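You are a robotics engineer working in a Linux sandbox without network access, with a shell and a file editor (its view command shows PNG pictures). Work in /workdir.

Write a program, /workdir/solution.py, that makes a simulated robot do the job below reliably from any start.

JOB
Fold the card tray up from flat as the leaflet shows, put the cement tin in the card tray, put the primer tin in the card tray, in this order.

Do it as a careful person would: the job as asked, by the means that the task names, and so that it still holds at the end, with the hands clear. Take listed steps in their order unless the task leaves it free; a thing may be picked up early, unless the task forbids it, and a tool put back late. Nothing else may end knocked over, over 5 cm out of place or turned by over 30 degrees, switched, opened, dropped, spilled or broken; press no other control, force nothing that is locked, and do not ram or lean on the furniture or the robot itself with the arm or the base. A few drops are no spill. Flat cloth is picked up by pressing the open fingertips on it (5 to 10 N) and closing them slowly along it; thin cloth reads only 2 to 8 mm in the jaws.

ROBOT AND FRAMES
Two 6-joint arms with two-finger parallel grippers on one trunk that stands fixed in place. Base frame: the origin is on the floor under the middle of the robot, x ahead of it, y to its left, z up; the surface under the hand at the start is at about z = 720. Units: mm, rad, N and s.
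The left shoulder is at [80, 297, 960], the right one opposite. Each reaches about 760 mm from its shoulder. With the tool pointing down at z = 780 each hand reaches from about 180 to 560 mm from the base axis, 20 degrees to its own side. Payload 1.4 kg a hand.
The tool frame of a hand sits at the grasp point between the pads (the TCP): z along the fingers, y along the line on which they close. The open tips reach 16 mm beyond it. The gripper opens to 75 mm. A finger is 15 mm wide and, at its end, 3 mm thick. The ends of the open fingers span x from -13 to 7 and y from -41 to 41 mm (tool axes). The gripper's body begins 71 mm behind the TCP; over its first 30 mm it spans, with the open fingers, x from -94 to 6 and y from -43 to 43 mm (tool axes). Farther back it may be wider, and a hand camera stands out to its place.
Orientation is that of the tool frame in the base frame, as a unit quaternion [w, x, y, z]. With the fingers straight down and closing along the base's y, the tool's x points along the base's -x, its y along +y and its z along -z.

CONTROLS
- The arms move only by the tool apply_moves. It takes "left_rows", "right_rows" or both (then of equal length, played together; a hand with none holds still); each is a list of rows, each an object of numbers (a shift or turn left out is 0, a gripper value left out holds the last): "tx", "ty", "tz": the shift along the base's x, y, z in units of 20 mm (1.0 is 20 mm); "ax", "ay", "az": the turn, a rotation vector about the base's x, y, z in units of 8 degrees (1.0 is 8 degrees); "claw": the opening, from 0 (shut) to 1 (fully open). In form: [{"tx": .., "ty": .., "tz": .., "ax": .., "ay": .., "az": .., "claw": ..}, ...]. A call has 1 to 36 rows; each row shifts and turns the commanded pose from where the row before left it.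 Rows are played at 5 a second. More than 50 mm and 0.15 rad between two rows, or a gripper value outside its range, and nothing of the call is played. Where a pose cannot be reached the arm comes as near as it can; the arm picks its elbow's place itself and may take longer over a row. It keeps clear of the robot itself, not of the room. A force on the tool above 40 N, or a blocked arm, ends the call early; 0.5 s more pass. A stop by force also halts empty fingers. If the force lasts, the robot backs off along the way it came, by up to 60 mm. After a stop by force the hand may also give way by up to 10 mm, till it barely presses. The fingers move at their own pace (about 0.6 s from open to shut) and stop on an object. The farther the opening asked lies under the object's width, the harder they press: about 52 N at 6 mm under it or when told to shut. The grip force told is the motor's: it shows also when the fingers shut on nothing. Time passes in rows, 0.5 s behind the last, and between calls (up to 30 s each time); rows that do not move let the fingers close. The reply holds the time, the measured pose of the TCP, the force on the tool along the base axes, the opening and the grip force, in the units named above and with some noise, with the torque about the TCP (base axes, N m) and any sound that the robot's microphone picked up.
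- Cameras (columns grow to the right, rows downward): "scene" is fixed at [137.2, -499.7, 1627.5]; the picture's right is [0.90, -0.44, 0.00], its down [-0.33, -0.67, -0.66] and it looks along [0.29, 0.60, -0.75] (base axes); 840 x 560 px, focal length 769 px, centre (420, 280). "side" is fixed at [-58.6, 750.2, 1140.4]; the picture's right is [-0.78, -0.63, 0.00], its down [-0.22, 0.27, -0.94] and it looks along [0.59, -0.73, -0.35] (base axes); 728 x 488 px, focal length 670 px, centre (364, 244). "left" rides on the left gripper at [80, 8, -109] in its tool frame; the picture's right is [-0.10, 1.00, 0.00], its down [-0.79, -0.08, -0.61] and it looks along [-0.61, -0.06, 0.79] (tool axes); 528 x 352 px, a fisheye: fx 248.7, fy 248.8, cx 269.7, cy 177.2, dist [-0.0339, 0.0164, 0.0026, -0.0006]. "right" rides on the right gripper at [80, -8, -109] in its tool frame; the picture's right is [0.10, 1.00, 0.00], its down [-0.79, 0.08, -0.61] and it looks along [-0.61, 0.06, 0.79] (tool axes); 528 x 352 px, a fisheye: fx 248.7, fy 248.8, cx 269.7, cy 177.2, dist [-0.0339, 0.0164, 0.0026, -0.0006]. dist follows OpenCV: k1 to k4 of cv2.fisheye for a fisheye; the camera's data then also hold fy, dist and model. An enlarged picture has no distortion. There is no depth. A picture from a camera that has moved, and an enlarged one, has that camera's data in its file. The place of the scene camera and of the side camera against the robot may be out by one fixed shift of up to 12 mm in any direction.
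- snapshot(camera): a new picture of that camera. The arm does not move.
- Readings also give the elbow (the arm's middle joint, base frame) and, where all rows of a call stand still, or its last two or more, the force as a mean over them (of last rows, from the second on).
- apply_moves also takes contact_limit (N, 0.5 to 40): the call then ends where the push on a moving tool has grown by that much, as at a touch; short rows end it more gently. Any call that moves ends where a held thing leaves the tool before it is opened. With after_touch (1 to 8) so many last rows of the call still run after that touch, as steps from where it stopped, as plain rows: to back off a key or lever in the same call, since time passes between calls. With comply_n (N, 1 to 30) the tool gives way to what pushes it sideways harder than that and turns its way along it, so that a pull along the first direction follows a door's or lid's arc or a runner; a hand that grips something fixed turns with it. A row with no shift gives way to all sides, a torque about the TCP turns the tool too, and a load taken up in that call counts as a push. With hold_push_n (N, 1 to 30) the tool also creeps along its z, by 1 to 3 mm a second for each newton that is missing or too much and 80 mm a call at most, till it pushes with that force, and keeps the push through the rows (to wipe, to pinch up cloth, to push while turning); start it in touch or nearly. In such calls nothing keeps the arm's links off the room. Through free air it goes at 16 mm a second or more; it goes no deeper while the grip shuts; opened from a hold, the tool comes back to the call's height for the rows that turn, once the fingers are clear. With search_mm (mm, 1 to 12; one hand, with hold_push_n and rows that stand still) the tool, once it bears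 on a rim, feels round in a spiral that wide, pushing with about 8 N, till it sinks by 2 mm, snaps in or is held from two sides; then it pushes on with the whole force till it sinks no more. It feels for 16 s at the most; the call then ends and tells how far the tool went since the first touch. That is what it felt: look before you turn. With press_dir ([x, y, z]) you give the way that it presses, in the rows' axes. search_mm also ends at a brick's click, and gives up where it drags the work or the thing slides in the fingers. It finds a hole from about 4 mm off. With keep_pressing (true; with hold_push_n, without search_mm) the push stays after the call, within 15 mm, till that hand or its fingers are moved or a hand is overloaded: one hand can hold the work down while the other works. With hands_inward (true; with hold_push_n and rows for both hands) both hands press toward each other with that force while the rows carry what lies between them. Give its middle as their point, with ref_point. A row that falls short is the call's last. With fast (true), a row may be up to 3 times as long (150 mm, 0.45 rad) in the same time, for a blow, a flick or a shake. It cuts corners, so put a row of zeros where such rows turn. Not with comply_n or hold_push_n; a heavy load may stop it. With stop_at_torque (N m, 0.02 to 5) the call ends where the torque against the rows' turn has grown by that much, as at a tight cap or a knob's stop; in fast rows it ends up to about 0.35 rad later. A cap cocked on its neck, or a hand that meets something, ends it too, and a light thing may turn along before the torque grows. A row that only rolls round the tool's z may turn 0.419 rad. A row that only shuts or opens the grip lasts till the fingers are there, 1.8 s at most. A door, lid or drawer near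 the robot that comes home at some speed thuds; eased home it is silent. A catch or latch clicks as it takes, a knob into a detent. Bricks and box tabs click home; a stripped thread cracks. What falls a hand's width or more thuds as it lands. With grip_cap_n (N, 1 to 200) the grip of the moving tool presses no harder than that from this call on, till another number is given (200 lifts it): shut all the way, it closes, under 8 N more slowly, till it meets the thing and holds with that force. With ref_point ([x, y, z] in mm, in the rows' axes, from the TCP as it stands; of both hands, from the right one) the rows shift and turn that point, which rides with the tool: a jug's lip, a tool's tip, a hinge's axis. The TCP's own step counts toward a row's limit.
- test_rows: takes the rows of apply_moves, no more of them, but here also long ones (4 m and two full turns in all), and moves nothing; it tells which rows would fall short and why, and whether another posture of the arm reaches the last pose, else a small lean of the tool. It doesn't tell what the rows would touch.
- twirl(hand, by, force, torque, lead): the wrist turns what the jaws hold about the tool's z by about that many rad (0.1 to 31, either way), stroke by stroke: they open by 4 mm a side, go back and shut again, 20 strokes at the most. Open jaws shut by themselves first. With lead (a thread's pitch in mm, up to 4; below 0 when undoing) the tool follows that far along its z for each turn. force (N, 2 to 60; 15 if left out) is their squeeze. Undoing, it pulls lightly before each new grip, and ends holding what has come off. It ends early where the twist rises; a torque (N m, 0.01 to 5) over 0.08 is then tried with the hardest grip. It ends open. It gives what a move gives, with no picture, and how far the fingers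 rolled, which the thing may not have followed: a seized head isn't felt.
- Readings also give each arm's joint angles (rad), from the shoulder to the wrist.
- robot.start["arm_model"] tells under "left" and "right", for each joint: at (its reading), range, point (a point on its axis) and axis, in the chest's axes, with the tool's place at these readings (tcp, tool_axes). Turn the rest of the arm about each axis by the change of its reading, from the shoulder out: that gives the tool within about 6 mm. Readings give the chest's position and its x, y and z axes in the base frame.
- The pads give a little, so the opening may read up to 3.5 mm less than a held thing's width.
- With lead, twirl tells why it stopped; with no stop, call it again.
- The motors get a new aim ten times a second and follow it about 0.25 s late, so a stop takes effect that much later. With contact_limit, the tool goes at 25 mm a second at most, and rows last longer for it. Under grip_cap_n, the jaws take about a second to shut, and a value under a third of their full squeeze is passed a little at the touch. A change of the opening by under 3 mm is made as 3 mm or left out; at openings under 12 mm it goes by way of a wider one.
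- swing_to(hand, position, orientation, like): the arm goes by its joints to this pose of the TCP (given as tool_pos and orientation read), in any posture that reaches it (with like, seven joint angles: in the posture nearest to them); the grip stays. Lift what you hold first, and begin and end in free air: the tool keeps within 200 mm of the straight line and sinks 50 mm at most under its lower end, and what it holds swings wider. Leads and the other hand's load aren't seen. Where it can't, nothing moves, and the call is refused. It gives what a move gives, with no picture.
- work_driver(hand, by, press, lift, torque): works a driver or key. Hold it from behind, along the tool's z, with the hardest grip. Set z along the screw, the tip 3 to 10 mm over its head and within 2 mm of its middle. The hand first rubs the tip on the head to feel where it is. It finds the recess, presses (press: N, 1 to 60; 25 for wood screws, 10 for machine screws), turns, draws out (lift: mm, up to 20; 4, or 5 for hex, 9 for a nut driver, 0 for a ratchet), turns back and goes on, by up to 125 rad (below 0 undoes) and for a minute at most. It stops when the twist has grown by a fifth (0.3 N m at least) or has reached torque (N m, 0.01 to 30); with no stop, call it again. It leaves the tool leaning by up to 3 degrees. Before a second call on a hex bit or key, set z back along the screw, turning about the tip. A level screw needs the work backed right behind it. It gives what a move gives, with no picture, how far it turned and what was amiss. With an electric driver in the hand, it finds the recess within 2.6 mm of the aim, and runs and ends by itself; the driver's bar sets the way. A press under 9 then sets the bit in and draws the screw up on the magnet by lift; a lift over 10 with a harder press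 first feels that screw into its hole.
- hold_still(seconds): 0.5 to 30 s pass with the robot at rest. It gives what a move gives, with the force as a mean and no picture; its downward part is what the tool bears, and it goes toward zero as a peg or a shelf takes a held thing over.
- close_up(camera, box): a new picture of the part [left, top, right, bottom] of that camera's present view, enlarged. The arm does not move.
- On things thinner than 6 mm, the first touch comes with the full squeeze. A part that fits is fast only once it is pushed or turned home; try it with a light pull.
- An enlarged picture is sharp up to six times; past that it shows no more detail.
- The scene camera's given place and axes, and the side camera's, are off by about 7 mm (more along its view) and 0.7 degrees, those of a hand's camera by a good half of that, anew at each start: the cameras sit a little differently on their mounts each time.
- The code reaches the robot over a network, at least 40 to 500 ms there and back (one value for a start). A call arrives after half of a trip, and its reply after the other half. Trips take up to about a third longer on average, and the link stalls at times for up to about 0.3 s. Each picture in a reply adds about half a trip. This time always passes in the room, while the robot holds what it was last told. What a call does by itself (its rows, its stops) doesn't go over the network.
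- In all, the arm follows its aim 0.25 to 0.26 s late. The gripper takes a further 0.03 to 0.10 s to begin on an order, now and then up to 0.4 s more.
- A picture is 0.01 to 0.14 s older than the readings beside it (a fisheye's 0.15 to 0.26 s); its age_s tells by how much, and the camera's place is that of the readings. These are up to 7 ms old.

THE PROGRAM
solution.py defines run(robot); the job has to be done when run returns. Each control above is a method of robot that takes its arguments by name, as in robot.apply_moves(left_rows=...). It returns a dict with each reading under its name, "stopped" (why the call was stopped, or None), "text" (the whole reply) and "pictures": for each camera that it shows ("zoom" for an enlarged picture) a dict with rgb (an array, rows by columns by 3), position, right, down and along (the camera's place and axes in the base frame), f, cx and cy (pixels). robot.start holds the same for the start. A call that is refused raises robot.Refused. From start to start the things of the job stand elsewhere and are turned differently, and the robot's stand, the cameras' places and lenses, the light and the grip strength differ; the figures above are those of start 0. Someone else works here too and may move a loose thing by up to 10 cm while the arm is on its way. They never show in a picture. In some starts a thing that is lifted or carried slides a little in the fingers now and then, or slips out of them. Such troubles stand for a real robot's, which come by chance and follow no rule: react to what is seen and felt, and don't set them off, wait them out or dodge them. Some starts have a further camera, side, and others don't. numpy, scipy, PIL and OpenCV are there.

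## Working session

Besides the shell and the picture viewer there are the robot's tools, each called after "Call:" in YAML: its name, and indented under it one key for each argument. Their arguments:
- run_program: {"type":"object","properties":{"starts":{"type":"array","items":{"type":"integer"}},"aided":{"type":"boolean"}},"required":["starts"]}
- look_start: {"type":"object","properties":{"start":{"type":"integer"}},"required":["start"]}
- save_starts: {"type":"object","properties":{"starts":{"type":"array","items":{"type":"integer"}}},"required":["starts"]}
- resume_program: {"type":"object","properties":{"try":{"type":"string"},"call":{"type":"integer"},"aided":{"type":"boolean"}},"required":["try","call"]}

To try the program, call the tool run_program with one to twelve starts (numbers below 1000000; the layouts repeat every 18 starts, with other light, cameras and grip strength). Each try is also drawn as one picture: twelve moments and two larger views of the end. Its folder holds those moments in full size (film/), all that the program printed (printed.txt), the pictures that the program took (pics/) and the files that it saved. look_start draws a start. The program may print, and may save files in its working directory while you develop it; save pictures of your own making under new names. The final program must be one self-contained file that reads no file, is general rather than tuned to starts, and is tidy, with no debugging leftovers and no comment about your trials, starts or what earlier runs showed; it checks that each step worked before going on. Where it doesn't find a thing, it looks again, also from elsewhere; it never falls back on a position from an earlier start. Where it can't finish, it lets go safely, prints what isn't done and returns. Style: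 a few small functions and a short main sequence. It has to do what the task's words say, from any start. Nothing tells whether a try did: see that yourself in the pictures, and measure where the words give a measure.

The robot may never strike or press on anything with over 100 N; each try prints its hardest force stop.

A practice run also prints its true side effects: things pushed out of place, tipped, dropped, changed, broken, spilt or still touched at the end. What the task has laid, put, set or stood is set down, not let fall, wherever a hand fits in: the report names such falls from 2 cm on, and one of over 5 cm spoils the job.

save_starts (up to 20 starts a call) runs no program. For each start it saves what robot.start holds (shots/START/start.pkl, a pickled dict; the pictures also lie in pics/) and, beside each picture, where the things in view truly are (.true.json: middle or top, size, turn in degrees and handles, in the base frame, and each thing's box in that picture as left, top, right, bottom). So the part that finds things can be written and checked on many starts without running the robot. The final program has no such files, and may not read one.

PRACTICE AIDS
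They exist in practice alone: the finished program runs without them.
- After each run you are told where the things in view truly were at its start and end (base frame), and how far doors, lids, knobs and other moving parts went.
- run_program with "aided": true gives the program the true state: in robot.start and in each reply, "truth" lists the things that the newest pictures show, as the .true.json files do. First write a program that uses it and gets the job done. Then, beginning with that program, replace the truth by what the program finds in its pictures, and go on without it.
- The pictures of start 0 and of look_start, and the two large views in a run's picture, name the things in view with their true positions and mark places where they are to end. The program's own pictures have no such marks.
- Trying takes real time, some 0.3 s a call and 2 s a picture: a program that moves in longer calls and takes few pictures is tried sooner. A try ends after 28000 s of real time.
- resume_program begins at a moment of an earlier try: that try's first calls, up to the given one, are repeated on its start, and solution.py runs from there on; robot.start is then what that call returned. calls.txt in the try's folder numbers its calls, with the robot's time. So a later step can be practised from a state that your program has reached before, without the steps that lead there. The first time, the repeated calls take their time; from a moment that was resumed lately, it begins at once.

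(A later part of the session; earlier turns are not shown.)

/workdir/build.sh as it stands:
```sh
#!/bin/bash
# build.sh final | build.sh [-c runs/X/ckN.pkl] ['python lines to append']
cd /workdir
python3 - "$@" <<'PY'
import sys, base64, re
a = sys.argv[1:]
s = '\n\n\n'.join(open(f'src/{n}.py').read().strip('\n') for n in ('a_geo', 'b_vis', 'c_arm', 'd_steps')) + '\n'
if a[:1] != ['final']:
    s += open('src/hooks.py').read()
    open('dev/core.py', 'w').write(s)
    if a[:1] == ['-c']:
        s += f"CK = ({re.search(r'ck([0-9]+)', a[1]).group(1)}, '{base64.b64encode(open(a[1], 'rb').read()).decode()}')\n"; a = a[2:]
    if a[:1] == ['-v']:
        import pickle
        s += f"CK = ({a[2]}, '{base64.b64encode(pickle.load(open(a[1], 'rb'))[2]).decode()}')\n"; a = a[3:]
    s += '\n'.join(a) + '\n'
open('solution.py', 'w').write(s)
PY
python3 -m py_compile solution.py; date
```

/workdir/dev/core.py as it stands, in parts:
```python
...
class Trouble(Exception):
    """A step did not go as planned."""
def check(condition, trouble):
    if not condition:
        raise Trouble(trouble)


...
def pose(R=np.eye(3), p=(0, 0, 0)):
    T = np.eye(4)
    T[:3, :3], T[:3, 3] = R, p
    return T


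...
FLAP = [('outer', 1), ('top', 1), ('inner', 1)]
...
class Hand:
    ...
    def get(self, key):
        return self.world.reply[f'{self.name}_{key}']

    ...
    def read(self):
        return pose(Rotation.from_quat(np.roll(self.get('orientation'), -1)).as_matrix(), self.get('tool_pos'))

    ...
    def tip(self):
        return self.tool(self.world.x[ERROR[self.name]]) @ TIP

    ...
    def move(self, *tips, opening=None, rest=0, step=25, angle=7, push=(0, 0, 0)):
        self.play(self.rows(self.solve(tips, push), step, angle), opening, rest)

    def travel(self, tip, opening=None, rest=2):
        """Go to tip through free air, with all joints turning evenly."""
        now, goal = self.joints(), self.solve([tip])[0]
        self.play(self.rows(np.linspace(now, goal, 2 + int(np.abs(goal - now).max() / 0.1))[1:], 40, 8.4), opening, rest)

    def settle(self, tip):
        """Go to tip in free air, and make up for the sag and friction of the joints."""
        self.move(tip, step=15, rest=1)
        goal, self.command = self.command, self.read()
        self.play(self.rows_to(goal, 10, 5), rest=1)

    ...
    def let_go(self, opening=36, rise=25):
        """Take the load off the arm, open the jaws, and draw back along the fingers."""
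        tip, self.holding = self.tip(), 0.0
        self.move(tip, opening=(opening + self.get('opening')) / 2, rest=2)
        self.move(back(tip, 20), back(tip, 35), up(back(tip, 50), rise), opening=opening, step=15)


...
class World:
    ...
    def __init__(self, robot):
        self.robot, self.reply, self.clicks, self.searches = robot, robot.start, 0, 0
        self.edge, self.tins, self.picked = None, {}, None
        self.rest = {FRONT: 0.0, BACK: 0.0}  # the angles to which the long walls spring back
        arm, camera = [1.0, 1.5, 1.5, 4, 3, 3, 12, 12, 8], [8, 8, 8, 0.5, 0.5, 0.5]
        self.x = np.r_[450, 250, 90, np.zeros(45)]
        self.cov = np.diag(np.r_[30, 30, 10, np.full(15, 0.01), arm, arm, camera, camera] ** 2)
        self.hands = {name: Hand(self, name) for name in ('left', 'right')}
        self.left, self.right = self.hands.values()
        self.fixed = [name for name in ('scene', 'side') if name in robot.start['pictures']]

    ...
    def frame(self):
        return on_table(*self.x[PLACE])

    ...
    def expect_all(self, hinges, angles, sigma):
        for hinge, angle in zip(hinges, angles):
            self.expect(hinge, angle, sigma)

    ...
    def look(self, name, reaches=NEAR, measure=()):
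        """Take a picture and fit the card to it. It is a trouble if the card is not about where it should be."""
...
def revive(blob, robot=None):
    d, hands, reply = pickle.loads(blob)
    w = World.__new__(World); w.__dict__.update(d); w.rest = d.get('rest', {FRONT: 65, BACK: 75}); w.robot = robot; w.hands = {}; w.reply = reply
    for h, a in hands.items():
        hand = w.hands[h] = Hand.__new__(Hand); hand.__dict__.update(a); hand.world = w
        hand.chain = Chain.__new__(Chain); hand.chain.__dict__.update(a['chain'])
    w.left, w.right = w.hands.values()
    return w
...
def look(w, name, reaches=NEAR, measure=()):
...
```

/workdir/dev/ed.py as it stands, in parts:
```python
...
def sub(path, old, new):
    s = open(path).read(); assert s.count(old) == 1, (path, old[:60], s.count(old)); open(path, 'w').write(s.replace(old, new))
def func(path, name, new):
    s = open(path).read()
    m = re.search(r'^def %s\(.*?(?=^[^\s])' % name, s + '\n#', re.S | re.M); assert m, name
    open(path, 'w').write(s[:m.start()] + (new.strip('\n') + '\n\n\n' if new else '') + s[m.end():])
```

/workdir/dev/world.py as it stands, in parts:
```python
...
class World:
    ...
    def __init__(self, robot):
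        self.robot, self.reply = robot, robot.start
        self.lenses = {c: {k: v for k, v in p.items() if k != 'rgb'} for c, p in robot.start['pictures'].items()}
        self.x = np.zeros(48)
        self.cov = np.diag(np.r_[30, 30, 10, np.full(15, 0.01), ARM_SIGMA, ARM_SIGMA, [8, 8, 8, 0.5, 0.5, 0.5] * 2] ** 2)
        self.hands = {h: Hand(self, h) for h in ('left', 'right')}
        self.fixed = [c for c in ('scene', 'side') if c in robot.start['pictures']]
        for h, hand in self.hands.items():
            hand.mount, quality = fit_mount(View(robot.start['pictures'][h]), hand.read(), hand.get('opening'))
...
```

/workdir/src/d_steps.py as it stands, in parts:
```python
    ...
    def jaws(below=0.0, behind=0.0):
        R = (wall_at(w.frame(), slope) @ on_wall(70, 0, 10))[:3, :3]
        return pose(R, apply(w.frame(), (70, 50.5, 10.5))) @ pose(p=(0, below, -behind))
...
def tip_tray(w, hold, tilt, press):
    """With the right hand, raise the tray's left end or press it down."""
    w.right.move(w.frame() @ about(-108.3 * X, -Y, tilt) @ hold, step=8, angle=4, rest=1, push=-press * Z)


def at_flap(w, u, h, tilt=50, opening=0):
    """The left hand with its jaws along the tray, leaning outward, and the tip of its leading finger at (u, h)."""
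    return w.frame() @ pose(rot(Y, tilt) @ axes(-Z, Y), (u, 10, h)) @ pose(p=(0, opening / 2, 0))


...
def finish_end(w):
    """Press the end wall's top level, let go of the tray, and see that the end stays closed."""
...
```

```bash
cd /workdir && sed -n 331,600p src/d_steps.py; cat dev/ed.py dev/f.sh
```

```text
        hand.move(at(angle), push=-10 * Z, angle=3, step=8, rest=2)
        if reached() > 87.3:
            break
    w.right.jaws(0, 60)
    hand.move(at(89), rest=1)
    hand.let_go()
    w.expect(wall, 89)
    w.loosen(2, 1)
    inspect(w, 1, WALLS, h=115)


def roll_flap(w, hold):
    """Roll the flap over the ears, and squeeze it till its tab has slid over the floor and clicks into the slot."""
    def astride(gap, press):
        hand.move(at_flap(w, 110.5 - gap, 10, 0, gap), step=5, rest=1, push=-press * Z)
    hand, clicks = w.left, w.clicks
    tip_tray(w, hold, -3, 8)
    hand.travel(at_flap(w, 180, 120, 40, 25), 25)
    w.look('left')
    hand.settle(at_flap(w, 178, 72, 47, 25))
    w.expect_all(FLAP, (50, 55, 33), 10)
    sweep(w, [(150, 64, 50, 25, -1.5, 0.7), (122, 76, 50, 38, -2, 0), (98, 68, 50, 38, -3.5, -1),
              (89, 56, 40, 31, -3.5, -5), (87, 44, 25, 27, -3, -8), (74, 38, 18, 40, -3, -4),
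              (73, 21, 6, 38, -2, -3), (80, 15, 0, 31, 0, -4), (86, 11, 0, 25, 0, -4)])
    for gap in (8, 7, 6, 5):
        astride(18, 0)
        hand.jaws(gap + 3.5)
        astride(10, 11)
        hand.jaws(gap)
        if w.clicks > clicks:
            break
        hand.jaws(17)
        astride(17, -6)
    hand.let_go()
    check(w.clicks > clicks, 'the tab did not click')
    w.expect_all(FLAP, (90, 88, 92), 1)
    w.expect_all([*WALLS, ('ear', 1, 1), ('ear', 1, -1)], [89] * 4, 1.5)


def finish_end(w):
    """Press the end wall's top level, let go of the tray, and see that the end stays closed."""
    def on_top(h):
        return w.frame() @ pose(DOWN, (103, 0, h))
    w.left.travel(on_top(75), 30, rest=0)
    w.left.settle(on_top(57))
    w.left.move(on_top(51), push=-14 * Z, step=6, rest=2)
    w.left.move(on_top(55), on_top(100))
    w.right.let_go(30, 40)
    w.right.travel(pose(DOWN, (330, -150, 960)), rest=0)
    w.loosen(4, 2)
    inspect(w, 1, FLAP[:1])
    check(closed(w, 1), 'the end wall sprang open')


def clamp_ears(w):
    """Clamp both right ears with the right hand, while the left holds the front wall up. Gives the right's grip."""
    bring(w, 265, 99, 1)
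    grip = take(w, FRONT, beside_flap(1))
    carry(w, grip, [(max(405, w.edge + 76), 270, 110, 79)], 1)
    carry(w, grip, [(*w.x[PLACE], 88.5)], 11)
    w.loosen(4, 3)
    hold = clamp(w, 7, LAYER, 60, 3)
    w.left.let_go()
    return hold


def close_first_end(w):
    """The clamp on the right ears keeps the long walls upright while the left end is closed."""
    if not closed(w, 1):
        fold_ears(w)
        hold = clamp_ears(w)
        raise_flap(w, hold)
        for side in (-1, 1, -1, 1):
            if w.angle(('wall', side)) < 85.5:
                straighten(w, side)
        check(min(w.angle(FRONT), w.angle(BACK)) > 82, 'the long walls do not stay upright')
        roll_flap(w, hold)
    finish_end(w)


def turn_round(w):
    bring(w, 270, -70, -1)
    w.flip()


def close_second_end(w):
    """The right hand holds the finished end while the other one is closed."""
    if not closed(w, 1):
        bring(w, 270, 110, 1, slack=16)
        hold = clamp(w, 14, END_WALL, 35)
        raise_flap(w, hold)
        roll_flap(w, hold)
    finish_end(w)


# ---------------------------------------------------------------- the tins

LOOKOUTS = [(-130, 0), (-220, 25), (-20, -20), (-80, 45)]  # the right hand's y and azimuth
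HAND_PARTS = [((80, -8, -125), 24), ((40, -8, -115), 15), *[((0, side * y, z), 8) for side in (1, -1)
                                                           for y, z in ((38, -5), (42, -35), (52, -70))]]


def at_tin(foot, azimuth, tilt):
    """The fingertips' pose round the upper part of a tin, reaching for it from this azimuth."""
    return pose(rot(Z, azimuth), foot) @ pose(rot(Y, -tilt) @ DOWN, (10, 0, 30))


def clears(tip, feet):
    """Whether the open hand and its camera keep off the tins that stand at these places."""
    gaps = [np.hypot(max(0, np.hypot(x, y) - 26), max(0, z - 70)) - radius
            for point, radius in HAND_PARTS for x, y, z in apply(tip, point) - np.reshape(feet, (-1, 3))]
    return min(gaps, default=99) > 10


def choose_azimuth(w, foot, tilt, others, spare=0):
    """The azimuth nearest to the arm's own direction from which the right hand can work at foot, or None."""
    radial = np.degrees(np.arctan2(foot[1] + 300, foot[0] - 60))
    for swing in sorted(range(-60, 61, 10), key=abs):
        tip = at_tin(foot, radial + swing, tilt)
        farther = pose(p=spare * rot(Z, radial) @ X) @ tip
        if clears(tip, others) and w.right.reaches(back(tip, 100), up(tip, -10), up(farther, 90)):
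            return radial + swing
    return None


def spot_tin(w, view, tin, area):
    """Note where the view shows a tin standing in area. Tells whether it does."""
    foot, score = find_tin(view, tin, area)
    if score > 0.3:
        w.tins[tin] = foot
    return score > 0.3


def find_tins(w, tins):
    """Look for these tins from one place after another, each time beginning with the next."""
    for _ in LOOKOUTS:
        y, azimuth = LOOKOUTS[w.searches % len(LOOKOUTS)]
        w.searches += 1
        w.right.travel(pose(rot(Z, azimuth) @ rot(Y, -20) @ DOWN, (370, y, 900)), 75)
        view = w.view('right')
        tins = [tin for tin in tins if not spot_tin(w, view, tin, (w.edge, 740, -440, 300))]
        if not tins:
            return
    raise Trouble(f'the {tins[0]} tin is not to be seen')


def pick_tin(w, tin, spot, others):
    """Take a tin with the steepest hand that reaches both it and its spot in the tray. Gives that tilt."""
    hand = w.right
    for tilt in range(25, 51, 5):
        azimuth = choose_azimuth(w, w.tins[tin], tilt, others, 8)
        if azimuth is not None and choose_azimuth(w, spot, tilt, others, 12) is not None:
            break
    else:
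        raise Trouble(f'the {tin} tin is out of reach')
    for move, distance in ((hand.travel, 100), (hand.move, 55)):
        move(back(at_tin(w.tins[tin], azimuth, tilt), distance), opening=75, rest=2)
        check(spot_tin(w, w.view('right'), tin, around(w.tins[tin], 25)), f'the {tin} tin is not where it was')
    w.picked = at_tin(w.tins[tin], azimuth, tilt)
    hand.settle(back(w.picked, 30))
    hand.move(w.picked, step=10, rest=1)
    hand.pinch(TIN, 40)
    hand.move(up(w.picked, 90), step=12)
    return tilt


def set_down(hand, tip):
    hand.settle(up(tip, 62))
    hand.settle(up(tip, 12))
    hand.move(up(tip, -9), step=5, rest=2)
    hand.let_go(68, 30)
    hand.move(up(back(tip, 100), 60), rest=2)


def put_tin(w, tin, u, waiting):
    """Stand a tin in the tray, at u along its middle line."""
    def spot():
        return apply(w.frame(), (u, 0, CARD))
    bring(w, 188, 100, 1, nearest=345)
    w.left.travel(pose(DOWN, (330, 470, 920)), rest=0)
    find_tins(w, waiting)
    others = [foot for name, foot in w.tins.items() if name != tin]
    tilt = pick_tin(w, tin, spot(), others)
    azimuth = choose_azimuth(w, spot(), tilt, others)
    w.right.travel(up(at_tin(spot(), azimuth, tilt), 90))
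    w.loosen(4, 2)
    w.look('right', WIDE)
    set_down(w.right, at_tin(spot(), azimuth, tilt))
    w.tins[tin] = spot()
    check(shows_tin(w.view('right'), spot()), f'the {tin} tin is not seen standing in the tray')


def put_cement_tin(w):
    put_tin(w, 'cement', 30, ['cement', 'primer'])


def put_primer_tin(w):
    put_tin(w, 'primer', -52, ['primer'])


# ---------------------------------------------------------------- the job

def stand_clear(w):
    """Put a held tin back, let go of the card, and take the hands up and away."""
    with suppress(Trouble):
        if w.right.holding == TIN:
            w.right.rise(TABLE + 125)
            w.right.travel(up(w.picked, 90))
            set_down(w.right, w.picked)
    for hand, y in ((w.left, 470), (w.right, -150)):
        hand.holding = 0.0
        with suppress(Trouble):
            hand.play(hand.rows_to(hand.read(), 15, 5), np.clip(hand.get('opening') + 15, 36, 75), rest=3)
        with suppress(Trouble):
            hand.rise(TABLE + 150)
        with suppress(Trouble):
            hand.travel(pose(DOWN, (330, y, 940)), rest=0)


def attempt(w, step):
    """Do a step. After a trouble, stand clear, look for the card again and try anew. Tells whether it got done."""
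    for count in range(5):
        try:
            if count and step is not find_card:
                find_again(w)
            step(w)
            return True
        except (Trouble, w.robot.Refused) as trouble:
            print(f'{step.__name__}: {trouble}')
            stand_clear(w)
    return False


STEPS = [find_card, fold_first_wall, fold_second_wall, fold_ears, close_first_end, turn_round, close_second_end,
         put_cement_tin, put_primer_tin]


def run(robot):
    w = World(robot)
    for index, step in enumerate(STEPS):
        if not attempt(w, step):
            print('Not done:', ', '.join(step.__name__.replace('_', ' ') for step in STEPS[index:]))
            return
    stand_clear(w)
    print('The tray is folded, and both tins stand in it.')
import re
A, B, C, D, H = ('/workdir/src/%s.py' % n for n in ('a_geo', 'b_vis', 'c_arm', 'd_steps', 'hooks'))
def sub(path, old, new):
    s = open(path).read(); assert s.count(old) == 1, (path, old[:60], s.count(old)); open(path, 'w').write(s.replace(old, new))
def func(path, name, new):
    s = open(path).read()
    m = re.search(r'^def %s\(.*?(?=^[^\s])' % name, s + '\n#', re.S | re.M); assert m, name
    open(path, 'w').write(s[:m.start()] + (new.strip('\n') + '\n\n\n' if new else '') + s[m.end():])
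#!/bin/bash
python3 /workdir/dev/wl.py $1 $2 $3 | sed -E 's/ [lr]e[0-9\/]+//g; s/\| [0-9]+,[0-9]+ [0-9-]+//; s/ e\+\+.*\|?( t[0-9])/\1/; s/ F[89][0-9]\/9[0-9]\/8[0-9] F/ F/; s/stopped in row.*left  /STOP /'
```

```bash
cd /workdir
python3 - <<'EOF'
exec(open('dev/ed.py').read())
func(D, 'sweep', '''
def sweep(w, stations, lag=(0, 0, 0)):
    """Lead the finger through stations (u, h, tilt, opening, push along u, push along h), making up for its lag."""
    for u, h, tilt, opening, along, upward in stations:
        goal = at_flap(w, u, h, tilt, opening)
        w.left.move(pose(p=lag) @ goal, opening=opening, step=8, angle=5, rest=1, push=w.frame()[:3, :3] @ (along, 0, upward))
        lag = lag + 0.7 * (goal - w.left.tip())[:3, 3]
    return lag
''')
func(D, 'roll_flap', '''
def roll_flap(w, hold):
    """Crease the flap's top over the ears, and bend its inner wall down into the tray."""
    tip_tray(w, hold, -3, 8)
    w.left.travel(at_flap(w, 180, 120, 40, 25), 25)
    w.look('left')
    w.left.settle(at_flap(w, 178, 72, 47, 25))
    w.expect_all(FLAP, (50, 55, 33), 10)
    lag = sweep(w, [(150, 64, 50, 25, -1.5, 0.7), (122, 76, 50, 38, -2, 0), (98, 68, 50, 38, -3.5, -1),
                    (89, 56, 40, 31, -3.5, -5)])
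    height = w.left.tip()[2, 3]
    lag = sweep(w, [(87, 44, 25, 27, -3, -8)], lag)
    if height - w.left.tip()[2, 3] < 6.5 and w.snags < 3:
        w.snags += 1
        raise Trouble('the flap has caught on a long wall')
    sweep(w, [(74, 38, 18, 40, -3, -4), (73, 21, 6, 38, -2, -3), (80, 15, 0, 31, 0, -4), (86, 11, 0, 25, 0, -4)], lag)


def latch_flap(w):
    """Squeeze the rolled flap till its tab has slid over the floor and clicks into the slot."""
    def astride(gap, press):
        hand.move(at_flap(w, 110.5 - gap, 10, 0, gap), step=5, rest=1, push=-press * Z)
    hand, clicks = w.left, w.clicks
    for gap in (8, 7, 6, 5):
        astride(18, 0)
        hand.jaws(gap + 3.5)
        astride(10, 11)
        hand.jaws(gap)
        if w.clicks > clicks:
            break
        hand.jaws(17)
        astride(17, -6)
    hand.let_go()
    check(w.clicks > clicks, 'the tab did not click')
    w.expect_all(FLAP, (90, 88, 92), 1)
    w.expect_all([*WALLS, ('ear', 1, 1), ('ear', 1, -1)], [89] * 4, 1.5)
''')
sub(D, '''        roll_flap(w, hold)
    finish_end(w)


def turn''', '''        roll_flap(w, hold)
        latch_flap(w)
    finish_end(w)


def turn''')
sub(D, '''        roll_flap(w, hold)
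    finish_end(w)


# ---''', '''        roll_flap(w, hold)
        latch_flap(w)
    finish_end(w)


# ---''')
sub(C, "self.robot, self.reply, self.clicks, self.searches = robot, robot.start, 0, 0", "self.robot, self.reply = robot, robot.start\n        self.clicks = self.snags = self.searches = 0")
sub(H, "w.rest = d.get(", "w.snags = d.get('snags', 0); w.rest = d.get(")
EOF
./build.sh 'WATCH=("close_first_end","close_second_end")'
```

```text
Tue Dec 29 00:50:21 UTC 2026
```

Call:
run_program:
  starts: [2,3,26,34,27,32]
  aided: true

```text
start 2: the program ran to its end; ended at 941 s after 786 calls; force stops 1, the hardest at 40 N; side effects: none; picture: runs/061_start2/film.png
truly, at the start (base frame, mm): card tray middle [470.0, 183.0, 721.0], turned -90.0 degrees; cement tin middle [418.0, -167.0, 764.0], turned -148.0 degrees; card tray inside top [474.0, 183.0, 723.0], turned -90.0 degrees; primer tin middle [472.0, -251.0, 764.0], turned -148.0 degrees; card tray left front ear middle [396.0, 310.0, 721.0], turned to 0.0 degrees (shut 90.0, open 0.0); blue t-shirt middle [513.0, -506.0, 765.0], its own corners (two of the hem, then the upper outer ends) [[613.0, -550.0, 722.0], [580.0, -531.0, 721.0], [610.0, -466.0, 750.0], [610.0, -481.0, 724.0]], the middle of its top edge [455.0, -484.0, 798.0], 12% lying open; card tray left inner wall middle [470.0, 369.0, 721.0], turned to -0.0 degrees (shut 90.0, open 0.0); card tray left wall top middle [470.0, 343.0, 721.0], turned to -0.0 degrees (shut 90.0, open 0.0); card tray left outer wall middle [470.0, 315.0, 721.0], turned to 0.0 degrees (shut 90.0, open 0.0); tin board middle [445.0, -209.0, 724.0], turned -148.0 degrees; card tray front wall middle [395.0, 183.0, 721.0], turned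 to -0.0 degrees (shut 90.0, open 0.0); card tray left back ear middle [544.0, 310.0, 721.0], turned to 0.0 degrees (shut 90.0, open 0.0)
truly, at the end (base frame, mm): card tray middle [396.0, 255.0, 721.0], turned -66.0 degrees; cement tin middle [418.0, -167.0, 764.0], turned -148.0 degrees; card tray inside top [400.0, 257.0, 723.0], turned -66.0 degrees; primer tin middle [472.0, -251.0, 764.0], turned -148.0 degrees; card tray left inner wall middle [348.0, 365.0, 779.0], turned to 65.9 degrees (shut 90.0, open 0.0); card tray left wall top middle [340.0, 382.0, 763.0], turned to 28.9 degrees (shut 90.0, open 0.0); card tray left outer wall middle [347.0, 368.0, 740.0], turned to 51.6 degrees (shut 90.0, open 0.0); card tray left back ear middle [381.0, 365.0, 745.0], turned to 85.4 degrees (shut 90.0, open 0.0); card tray left front ear middle [327.0, 341.0, 744.0], turned to 86.5 degrees (shut 90.0, open 0.0); tin board middle [445.0, -209.0, 724.0], turned -148.0 degrees; card tray back wall middle [444.0, 276.0, 746.0], turned to 88.8 degrees (shut 90.0, open 0.0); card tray front wall middle [349.0, 234.0, 746.0], turned to 90.2 degrees (shut 90.0, open 0.0); card tray right wall top middle [438.0, 159.0, 770.0], turned to 88.9 degrees (shut 90.0, open 0.0); card tray right outer wall middle [439.0, 156.0, 746.0], turned to 89.4 degrees (shut 90.0, open 0.0); card tray right inner wall middle [437.0, 162.0, 746.0], turned to 90.3 degrees (shut 90.0, open 0.0); card tray right back ear middle [465.0, 171.0, 745.0], turned to 89.4 degrees (shut 90.0, open 0.0)
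truly, parts that move: card tray left front ear turns from 90 (shut) to 0 (open) degrees: 0 at the start, -16.4 to 150.1 on the way, 86.5 at the end; card tray left inner wall turns from 90 (shut) to 0 (open) degrees: -0 at the start, -0 to 115.8 on the way, 65.9 at the end; card tray left wall top turns from 90 (shut) to 0 (open) degrees: -0 at the start, -0.1 to 99.6 on the way, 28.9 at the end; card tray left outer wall turns from 90 (shut) to 0 (open) degrees: 0 at the start, 0 to 90.6 on the way, 51.6 at the end; card tray front wall turns from 90 (shut) to 0 (open) degrees: -0 at the start, -0 to 147.4 on the way, 90.2 at the end; card tray left back ear turns from 90 (shut) to 0 (open) degrees: 0 at the start, 0 to 153.2 on the way, 85.4 at the end; card tray right front ear turns from 90 (shut) to 0 (open) degrees: 0 at the start, -16.1 to 151.8 on the way, 89.4 at the end; card tray back wall turns from 90 (shut) to 0 (open) degrees: -0 at the start, -0 to 127.6 on the way, 88.8 at the end
close_second_end: stopped in row 1 (left hand): the force on the tool passed its limit at 40 N (the readings are from after the stop); the commanded pose is now the measured one
close_second_end: the flap has caught on a long wall
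close_second_end: the flap has caught on a long wall
close_second_end: the flap has caught on a long wall
close_second_end: the tab did not click
close_second_end FAILED call 786 940s

start 3: the program ran to its end; ended at 595 s after 398 calls; force stops 1, the hardest at 40 N; side effects: none; picture: runs/061_start3/film.png
truly, at the start (base frame, mm): card tray middle [515.0, 175.0, 721.0], turned -96.0 degrees; cement tin middle [521.0, -180.0, 764.0], turned 138.0 degrees; card tray inside top [519.0, 175.0, 723.0], turned -96.0 degrees; primer tin middle [453.0, -254.0, 764.0], turned 138.0 degrees; blue t-shirt middle [563.0, -506.0, 765.0], its own corners (two of the hem, then the upper outer ends) [[663.0, -550.0, 722.0], [630.0, -531.0, 721.0], [660.0, -466.0, 750.0], [660.0, -481.0, 724.0]], the middle of its top edge [505.0, -484.0, 798.0], 12% lying open; card tray left front ear middle [454.0, 309.0, 721.0], turned to 0.0 degrees (shut 90.0, open 0.0); tin board middle [487.0, -217.0, 724.0], turned 138.0 degrees; card tray left inner wall middle [534.0, 360.0, 721.0], turned to -0.0 degrees (shut 90.0, open 0.0); card tray left wall top middle [531.0, 334.0, 721.0], turned to -0.0 degrees (shut 90.0, open 0.0); card tray left outer wall middle [528.0, 307.0, 721.0], turned to 0.0 degrees (shut 90.0, open 0.0); card tray front wall middle [440.0, 183.0, 721.0], turned to -0.0 degrees (shut 90.0, open 0.0)
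truly, at the end (base frame, mm): card tray middle [410.0, 287.0, 721.0], turned 99.0 degrees; cement tin middle [521.0, -180.0, 764.0], turned 138.0 degrees; card tray inside top [406.0, 287.0, 723.0], turned 99.0 degrees; primer tin middle [453.0, -254.0, 764.0], turned 138.0 degrees; card tray right wall top middle [393.0, 391.0, 770.0], turned to 79.7 degrees (shut 90.0, open 0.0); card tray right back ear middle [361.0, 386.0, 747.0], turned to 89.4 degrees (shut 90.0, open 0.0); card tray right outer wall middle [393.0, 395.0, 746.0], turned to 89.4 degrees (shut 90.0, open 0.0); card tray right inner wall middle [394.0, 388.0, 748.0], turned to 99.3 degrees (shut 90.0, open 0.0); card tray right front ear middle [425.0, 396.0, 747.0], turned to 89.5 degrees (shut 90.0, open 0.0); card tray back wall middle [356.0, 279.0, 745.0], turned to 82.1 degrees (shut 90.0, open 0.0); tin board middle [487.0, -217.0, 724.0], turned 138.0 degrees; card tray front wall middle [464.0, 296.0, 745.0], turned to 82.4 degrees (shut 90.0, open 0.0); card tray left back ear middle [395.0, 176.0, 747.0], turned to 82.9 degrees (shut 90.0, open 0.0); card tray left inner wall middle [440.0, 103.0, 722.0], turned to 0.0 degrees (shut 90.0, open 0.0); card tray left front ear middle [460.0, 186.0, 747.0], turned to 80.9 degrees (shut 90.0, open 0.0); card tray left wall top middle [435.0, 130.0, 722.0], turned to 0.0 degrees (shut 90.0, open 0.0)
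truly, parts that move: card tray left front ear turns from 90 (shut) to 0 (open) degrees: 0 at the start, -7.4 to 152.6 on the way, 80.9 at the end; card tray left inner wall turns from 90 (shut) to 0 (open) degrees: -0 at the start, -0 to -0 on the way, 0 at the end; card tray left wall top turns from 90 (shut) to 0 (open) degrees: -0 at the start, -0 to 0.1 on the way, 0 at the end; card tray left outer wall turns from 90 (shut) to 0 (open) degrees: 0 at the start, -0.1 to 9.3 on the way, 0.3 at the end; card tray front wall turns from 90 (shut) to 0 (open) degrees: -0 at the start, -0 to 139.6 on the way, 82.4 at the end; card tray right front ear turns from 90 (shut) to 0 (open) degrees: 0 at the start, -4.3 to 153.6 on the way, 89.5 at the end; card tray right outer wall turns from 90 (shut) to 0 (open) degrees: 0 at the start, -2.1 to 90.7 on the way, 89.4 at the end; card tray left back ear turns from 90 (shut) to 0 (open) degrees: 0 at the start, 0 to 155.2 on the way, 82.9 at the end
close_first_end: stopped in row 1 (left hand): the force on the tool passed its limit at 40 N (the readings are from after the stop); the commanded pose is now the measured one
close_first_end: the card is not where it was
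close_first_end: the card is not where it was
close_first_end: the card is not where it was
close_first_end: the card is not where it was
close_first_end FAILED call 398 595s

start 26: the program ran to its end; ended at 825 s after 578 calls; force stops 0; side effects: none; picture: runs/061_start26/film.png
truly, at the start (base frame, mm): card tray middle [448.0, 215.0, 721.0], turned 112.0 degrees; cement tin middle [503.0, -154.0, 764.0], turned -70.0 degrees; card tray inside top [444.0, 213.0, 723.0], turned 112.0 degrees; primer tin middle [597.0, -121.0, 764.0], turned -70.0 degrees; blue t-shirt middle [514.0, -456.0, 765.0], its own corners (two of the hem, then the upper outer ends) [[613.0, -500.0, 722.0], [580.0, -481.0, 721.0], [610.0, -416.0, 750.0], [611.0, -431.0, 724.0]], the middle of its top edge [455.0, -434.0, 798.0], 12% lying open; card tray back wall middle [377.0, 187.0, 721.0], turned to -0.0 degrees (shut 90.0, open 0.0); card tray right back ear middle [332.0, 305.0, 721.0], turned to 0.0 degrees (shut 90.0, open 0.0); card tray right outer wall middle [399.0, 338.0, 721.0], turned to 0.0 degrees (shut 90.0, open 0.0); card tray right wall top middle [388.0, 363.0, 721.0], turned to -0.0 degrees (shut 90.0, open 0.0); card tray right inner wall middle [379.0, 388.0, 721.0], turned to -0.0 degrees (shut 90.0, open 0.0); card tray front wall middle [518.0, 243.0, 721.0], turned to -0.0 degrees (shut 90.0, open 0.0); card tray right front ear middle [470.0, 360.0, 721.0], turned to 0.0 degrees (shut 90.0, open 0.0); card tray left back ear middle [426.0, 69.0, 721.0], turned to 0.0 degrees (shut 90.0, open 0.0); card tray left outer wall middle [496.0, 92.0, 721.0], turned to 0.0 degrees (shut 90.0, open 0.0); card tray left wall top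 middle [507.0, 66.0, 721.0], turned to -0.0 degrees (shut 90.0, open 0.0); card tray left front ear middle [563.0, 124.0, 721.0], turned to 0.0 degrees (shut 90.0, open 0.0)
truly, at the end (base frame, mm): card tray middle [362.0, 184.0, 721.0], turned 100.0 degrees; cement tin middle [358.0, 217.0, 758.0], turned -28.0 degrees; card tray inside top [358.0, 184.0, 723.0], turned 100.0 degrees; primer tin middle [371.0, 130.0, 758.0], turned -35.0 degrees; card tray right wall top middle [344.0, 288.0, 769.0], turned to 91.9 degrees (shut 90.0, open 0.0); card tray right outer wall middle [344.0, 291.0, 746.0], turned to 89.4 degrees (shut 90.0, open 0.0); card tray right front ear middle [373.0, 293.0, 744.0], turned to 89.4 degrees (shut 90.0, open 0.0); card tray right inner wall middle [345.0, 284.0, 746.0], turned to 87.3 degrees (shut 90.0, open 0.0); card tray right back ear middle [315.0, 283.0, 744.0], turned to 89.4 degrees (shut 90.0, open 0.0); card tray left wall top middle [380.0, 81.0, 769.0], turned to 91.5 degrees (shut 90.0, open 0.0); card tray left back ear middle [350.0, 76.0, 744.0], turned to 89.4 degrees (shut 90.0, open 0.0); card tray left outer wall middle [380.0, 77.0, 746.0], turned to 89.4 degrees (shut 90.0, open 0.0); card tray left inner wall middle [379.0, 84.0, 746.0], turned to 87.6 degrees (shut 90.0, open 0.0); tin board middle [550.0, -138.0, 724.0], turned -70.0 degrees; card tray left front ear middle [409.0, 86.0, 744.0], turned to 89.4 degrees (shut 90.0, open 0.0); card tray front wall middle [413.0, 193.0, 746.0], turned to 89.4 degrees (shut 90.0, open 0.0)
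truly, parts that move: card tray back wall turns from 90 (shut) to 0 (open) degrees: -0 at the start, -0 to 139.4 on the way, 89.3 at the end; card tray right back ear turns from 90 (shut) to 0 (open) degrees: 0 at the start, -8.6 to 154.5 on the way, 89.4 at the end; card tray right outer wall turns from 90 (shut) to 0 (open) degrees: 0 at the start, -0.1 to 90.6 on the way, 89.4 at the end; card tray right wall top turns from 90 (shut) to 0 (open) degrees: -0 at the start, -0 to 99.7 on the way, 91.9 at the end; card tray right inner wall turns from 90 (shut) to 0 (open) degrees: -0 at the start, -0 to 110.8 on the way, 87.3 at the end; card tray front wall turns from 90 (shut) to 0 (open) degrees: -0 at the start, -0 to 125 on the way, 89.4 at the end; card tray right front ear turns from 90 (shut) to 0 (open) degrees: 0 at the start, 0 to 154.4 on the way, 89.4 at the end; card tray left back ear turns from 90 (shut) to 0 (open) degrees: 0 at the start, -4.2 to 155.4 on the way, 89.4 at the end
fold_second_wall: the card is not where it was

start 34: the program ran to its end; ended at 742 s after 479 calls; force stops 0; side effects: none; picture: runs/061_start34/film.png
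truly, at the start (base frame, mm): card tray middle [488.0, 136.0, 721.0], turned -65.0 degrees; cement tin middle [533.0, -253.0, 764.0], turned 69.0 degrees; card tray inside top [491.0, 138.0, 723.0], turned -65.0 degrees; primer tin middle [440.0, -217.0, 764.0], turned 69.0 degrees; blue t-shirt middle [563.0, -506.0, 765.0], its own corners (two of the hem, then the upper outer ends) [[663.0, -550.0, 722.0], [630.0, -531.0, 721.0], [660.0, -466.0, 750.0], [660.0, -481.0, 724.0]], the middle of its top edge [505.0, -484.0, 798.0], 12% lying open; card tray left inner wall middle [410.0, 306.0, 721.0], turned to -0.0 degrees (shut 90.0, open 0.0); card tray left wall top middle [421.0, 282.0, 721.0], turned to -0.0 degrees (shut 90.0, open 0.0); tin board middle [487.0, -235.0, 724.0], turned 69.0 degrees; card tray left front ear middle [367.0, 221.0, 721.0], turned to 0.0 degrees (shut 90.0, open 0.0); card tray left outer wall middle [432.0, 257.0, 721.0], turned to 0.0 degrees (shut 90.0, open 0.0); card tray left back ear middle [502.0, 283.0, 721.0], turned to 0.0 degrees (shut 90.0, open 0.0)
truly, at the end (base frame, mm): card tray middle [421.0, 192.0, 721.0], turned -80.0 degrees; cement tin middle [414.0, 216.0, 758.0], turned 118.0 degrees; card tray inside top [425.0, 193.0, 723.0], turned -80.0 degrees; primer tin middle [429.0, 135.0, 758.0], turned 107.0 degrees; card tray left wall top middle [402.0, 296.0, 769.0], turned to 91.5 degrees (shut 90.0, open 0.0); card tray left outer wall middle [402.0, 299.0, 746.0], turned to 89.4 degrees (shut 90.0, open 0.0); card tray left front ear middle [373.0, 291.0, 744.0], turned to 89.4 degrees (shut 90.0, open 0.0); card tray left inner wall middle [403.0, 292.0, 746.0], turned to 87.7 degrees (shut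 90.0, open 0.0); card tray left back ear middle [432.0, 301.0, 744.0], turned to 89.4 degrees (shut 90.0, open 0.0); tin board middle [487.0, -235.0, 724.0], turned 69.0 degrees; card tray right wall top middle [440.0, 89.0, 769.0], turned to 91.5 degrees (shut 90.0, open 0.0); card tray right front ear middle [410.0, 84.0, 744.0], turned to 89.4 degrees (shut 90.0, open 0.0); card tray right outer wall middle [440.0, 86.0, 746.0], turned to 89.4 degrees (shut 90.0, open 0.0); card tray right inner wall middle [439.0, 93.0, 746.0], turned to 87.6 degrees (shut 90.0, open 0.0); card tray right back ear middle [469.0, 94.0, 744.0], turned to 89.4 degrees (shut 90.0, open 0.0); card tray front wall middle [370.0, 183.0, 746.0], turned to 89.3 degrees (shut 90.0, open 0.0)
truly, parts that move: card tray left inner wall turns from 90 (shut) to 0 (open) degrees: -0 at the start, -0 to 109.5 on the way, 87.7 at the end; card tray left wall top turns from 90 (shut) to 0 (open) degrees: -0 at the start, -0 to 99.8 on the way, 91.5 at the end; card tray left front ear turns from 90 (shut) to 0 (open) degrees: 0 at the start, -7.2 to 154.3 on the way, 89.4 at the end; card tray left outer wall turns from 90 (shut) to 0 (open) degrees: 0 at the start, -0.1 to 90.6 on the way, 89.4 at the end; card tray left back ear turns from 90 (shut) to 0 (open) degrees: 0 at the start, 0 to 155.5 on the way, 89.4 at the end; card tray front wall turns from 90 (shut) to 0 (open) degrees: -0 at the start, -0 to 139.4 on the way, 89.3 at the end; card tray back wall turns from 90 (shut) to 0 (open) degrees: -0 at the start, -0 to 127.5 on the way, 89.6 at the end; card tray right front ear turns from 90 (shut) to 0 (open) degrees: 0 at the start, -4.1 to 155.1 on the way, 89.4 at the end

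start 27: the program ran to its end; ended at 839 s after 503 calls; force stops 0; side effects: none; picture: runs/061_start27/film.png
truly, at the start (base frame, mm): card tray middle [387.0, 292.0, 721.0], turned 64.0 degrees; cement tin middle [475.0, -94.0, 764.0], turned 95.0 degrees; card tray inside top [384.0, 294.0, 723.0], turned 64.0 degrees; primer tin middle [375.0, -104.0, 764.0], turned 95.0 degrees; blue t-shirt middle [464.0, -406.0, 765.0], its own corners (two of the hem, then the upper outer ends) [[563.0, -450.0, 722.0], [530.0, -431.0, 721.0], [560.0, -366.0, 750.0], [561.0, -381.0, 724.0]], the middle of its top edge [405.0, -384.0, 798.0], 12% lying open; card tray back wall middle [319.0, 324.0, 721.0], turned to -0.0 degrees (shut 90.0, open 0.0); card tray left back ear middle [266.0, 209.0, 721.0], turned to 0.0 degrees (shut 90.0, open 0.0); card tray left outer wall middle [330.0, 172.0, 721.0], turned to 0.0 degrees (shut 90.0, open 0.0); card tray left wall top middle [318.0, 148.0, 721.0], turned to -0.0 degrees (shut 90.0, open 0.0); card tray left inner wall middle [307.0, 124.0, 721.0], turned to -0.0 degrees (shut 90.0, open 0.0); card tray front wall middle [456.0, 259.0, 721.0], turned to -0.0 degrees (shut 90.0, open 0.0); card tray left front ear middle [400.0, 145.0, 721.0], turned to 0.0 degrees (shut 90.0, open 0.0); card tray right back ear middle [375.0, 438.0, 721.0], turned to 0.0 degrees (shut 90.0, open 0.0); card tray right outer wall middle [444.0, 411.0, 721.0], turned to 0.0 degrees (shut 90.0, open 0.0); card tray right wall top middle [456.0, 436.0, 721.0], turned to -0.0 degrees (shut 90.0, open 0.0); card tray right front ear middle [509.0, 375.0, 721.0], turned to 0.0 degrees (shut 90.0, open 0.0)
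truly, at the end (base frame, mm): card tray middle [360.0, 194.0, 721.0], turned 101.0 degrees; cement tin middle [357.0, 220.0, 758.0], turned 122.0 degrees; card tray inside top [356.0, 193.0, 723.0], turned 101.0 degrees; primer tin middle [372.0, 142.0, 758.0], turned 119.0 degrees; card tray right wall top middle [340.0, 297.0, 769.0], turned to 92.6 degrees (shut 90.0, open 0.0); tin board middle [425.0, -99.0, 724.0], turned 95.0 degrees; card tray right outer wall middle [339.0, 300.0, 746.0], turned to 89.4 degrees (shut 90.0, open 0.0); card tray right front ear middle [369.0, 303.0, 744.0], turned to 89.4 degrees (shut 90.0, open 0.0); card tray right inner wall middle [340.0, 293.0, 746.0], turned to 86.6 degrees (shut 90.0, open 0.0); card tray left wall top middle [380.0, 90.0, 769.0], turned to 90.5 degrees (shut 90.0, open 0.0); card tray left outer wall middle [381.0, 87.0, 746.0], turned to 89.4 degrees (shut 90.0, open 0.0); card tray left inner wall middle [379.0, 94.0, 746.0], turned to 88.6 degrees (shut 90.0, open 0.0); card tray left front ear middle [409.0, 96.0, 744.0], turned to 89.4 degrees (shut 90.0, open 0.0); card tray front wall middle [411.0, 204.0, 746.0], turned to 89.8 degrees (shut 90.0, open 0.0); card tray back wall middle [309.0, 184.0, 746.0], turned to 89.3 degrees (shut 90.0, open 0.0); blue t-shirt middle [464.0, -406.0, 765.0], its own corners (two of the hem, then the upper outer ends) [[563.0, -450.0, 722.0], [530.0, -431.0, 721.0], [560.0, -366.0, 750.0], [561.0, -381.0, 724.0]], the middle of its top edge [405.0, -384.0, 798.0], 12% lying open
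truly, parts that move: card tray back wall turns from 90 (shut) to 0 (open) degrees: -0 at the start, -0 to 139.3 on the way, 89.3 at the end; card tray left back ear turns from 90 (shut) to 0 (open) degrees: 0 at the start, -4.1 to 151.3 on the way, 89.4 at the end; card tray left outer wall turns from 90 (shut) to 0 (open) degrees: 0 at the start, -1.3 to 90.7 on the way, 89.4 at the end; card tray left wall top turns from 90 (shut) to 0 (open) degrees: -0 at the start, -0 to 99.7 on the way, 90.5 at the end; card tray left inner wall turns from 90 (shut) to 0 (open) degrees: -0 at the start, -0 to 110.2 on the way, 88.6 at the end; card tray front wall turns from 90 (shut) to 0 (open) degrees: -0 at the start, -0 to 125.2 on the way, 89.8 at the end; card tray left front ear turns from 90 (shut) to 0 (open) degrees: 0 at the start, 0 to 152.2 on the way, 89.4 at the end; card tray right back ear turns from 90 (shut) to 0 (open) degrees: 0 at the start, -6.4 to 148.3 on the way, 89.4 at the end

start 32: the program ran to its end; ended at 658 s after 491 calls; force stops 0; side effects: none; picture: runs/061_start32/film.png
truly, at the start (base frame, mm): card tray middle [377.0, 121.0, 721.0], turned -110.0 degrees; cement tin middle [530.0, -112.0, 764.0], turned 99.0 degrees; card tray inside top [380.0, 120.0, 723.0], turned -110.0 degrees; primer tin middle [432.0, -128.0, 764.0], turned 99.0 degrees; card tray front wall middle [306.0, 147.0, 721.0], turned to -0.0 degrees (shut 90.0, open 0.0); card tray right front ear middle [263.0, 27.0, 721.0], turned to 0.0 degrees (shut 90.0, open 0.0); card tray right outer wall middle [331.0, -3.0, 721.0], turned to 0.0 degrees (shut 90.0, open 0.0); card tray right wall top middle [322.0, -29.0, 721.0],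 turned to -0.0 degrees (shut 90.0, open 0.0); card tray back wall middle [448.0, 95.0, 721.0], turned to -0.0 degrees (shut 90.0, open 0.0); blue t-shirt middle [463.0, -456.0, 765.0], its own corners (two of the hem, then the upper outer ends) [[563.0, -500.0, 722.0], [530.0, -481.0, 721.0], [560.0, -416.0, 750.0], [560.0, -431.0, 724.0]], the middle of its top edge [405.0, -434.0, 798.0], 12% lying open; card tray left front ear middle [351.0, 266.0, 721.0], turned to 0.0 degrees (shut 90.0, open 0.0); card tray right inner wall middle [313.0, -54.0, 721.0], turned to -0.0 degrees (shut 90.0, open 0.0); card tray right back ear middle [403.0, -23.0, 721.0], turned to 0.0 degrees (shut 90.0, open 0.0); card tray left outer wall middle [422.0, 246.0, 721.0], turned to 0.0 degrees (shut 90.0, open 0.0); card tray left wall top middle [432.0, 271.0, 721.0], turned to -0.0 degrees (shut 90.0, open 0.0); card tray left back ear middle [490.0, 215.0, 721.0], turned to 0.0 degrees (shut 90.0, open 0.0)
truly, at the end (base frame, mm): card tray middle [354.0, 186.0, 721.0], turned -80.0 degrees; cement tin middle [345.0, 206.0, 758.0], turned 129.0 degrees; card tray inside top [358.0, 187.0, 723.0], turned -80.0 degrees; primer tin middle [363.0, 129.0, 758.0], turned 129.0 degrees; card tray left wall top middle [335.0, 290.0, 769.0], turned to 92.2 degrees (shut 90.0, open 0.0); card tray left outer wall middle [335.0, 293.0, 746.0], turned to 89.4 degrees (shut 90.0, open 0.0); card tray left inner wall middle [336.0, 286.0, 746.0], turned to 87.0 degrees (shut 90.0, open 0.0); tin board middle [481.0, -120.0, 724.0], turned 99.0 degrees; card tray right wall top middle [373.0, 83.0, 769.0], turned to 91.4 degrees (shut 90.0, open 0.0); card tray right front ear middle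 [343.0, 78.0, 744.0], turned to 89.4 degrees (shut 90.0, open 0.0); card tray right outer wall middle [373.0, 80.0, 746.0], turned to 89.4 degrees (shut 90.0, open 0.0); card tray right inner wall middle [372.0, 87.0, 746.0], turned to 87.7 degrees (shut 90.0, open 0.0); card tray right back ear middle [402.0, 88.0, 744.0], turned to 89.4 degrees (shut 90.0, open 0.0); card tray back wall middle [405.0, 196.0, 746.0], turned to 89.4 degrees (shut 90.0, open 0.0); card tray front wall middle [303.0, 177.0, 746.0], turned to 89.7 degrees (shut 90.0, open 0.0); blue t-shirt middle [463.0, -456.0, 765.0], its own corners (two of the hem, then the upper outer ends) [[563.0, -500.0, 722.0], [530.0, -481.0, 721.0], [560.0, -416.0, 750.0], [560.0, -431.0, 724.0]], the middle of its top edge [405.0, -434.0, 798.0], 12% lying open
truly, parts that move: card tray front wall turns from 90 (shut) to 0 (open) degrees: -0 at the start, -0 to 139.6 on the way, 89.7 at the end; card tray right front ear turns from 90 (shut) to 0 (open) degrees: 0 at the start, -3.9 to 153.1 on the way, 89.4 at the end; card tray right outer wall turns from 90 (shut) to 0 (open) degrees: 0 at the start, -1.1 to 90.7 on the way, 89.4 at the end; card tray right wall top turns from 90 (shut) to 0 (open) degrees: -0 at the start, -0 to 99.7 on the way, 91.4 at the end; card tray back wall turns from 90 (shut) to 0 (open) degrees: -0 at the start, -0 to 125.5 on the way, 89.4 at the end; card tray left front ear turns from 90 (shut) to 0 (open) degrees: 0 at the start, -6 to 155.7 on the way, 89.4 at the end; card tray right inner wall turns from 90 (shut) to 0 (open) degrees: -0 at the start, -0 to 108.9 on the way, 87.7 at the end; card tray right back ear turns from 90 (shut) to 0 (open) degrees: 0 at the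 start, -0.2 to 152.4 on the way, 89.4 at the end
```

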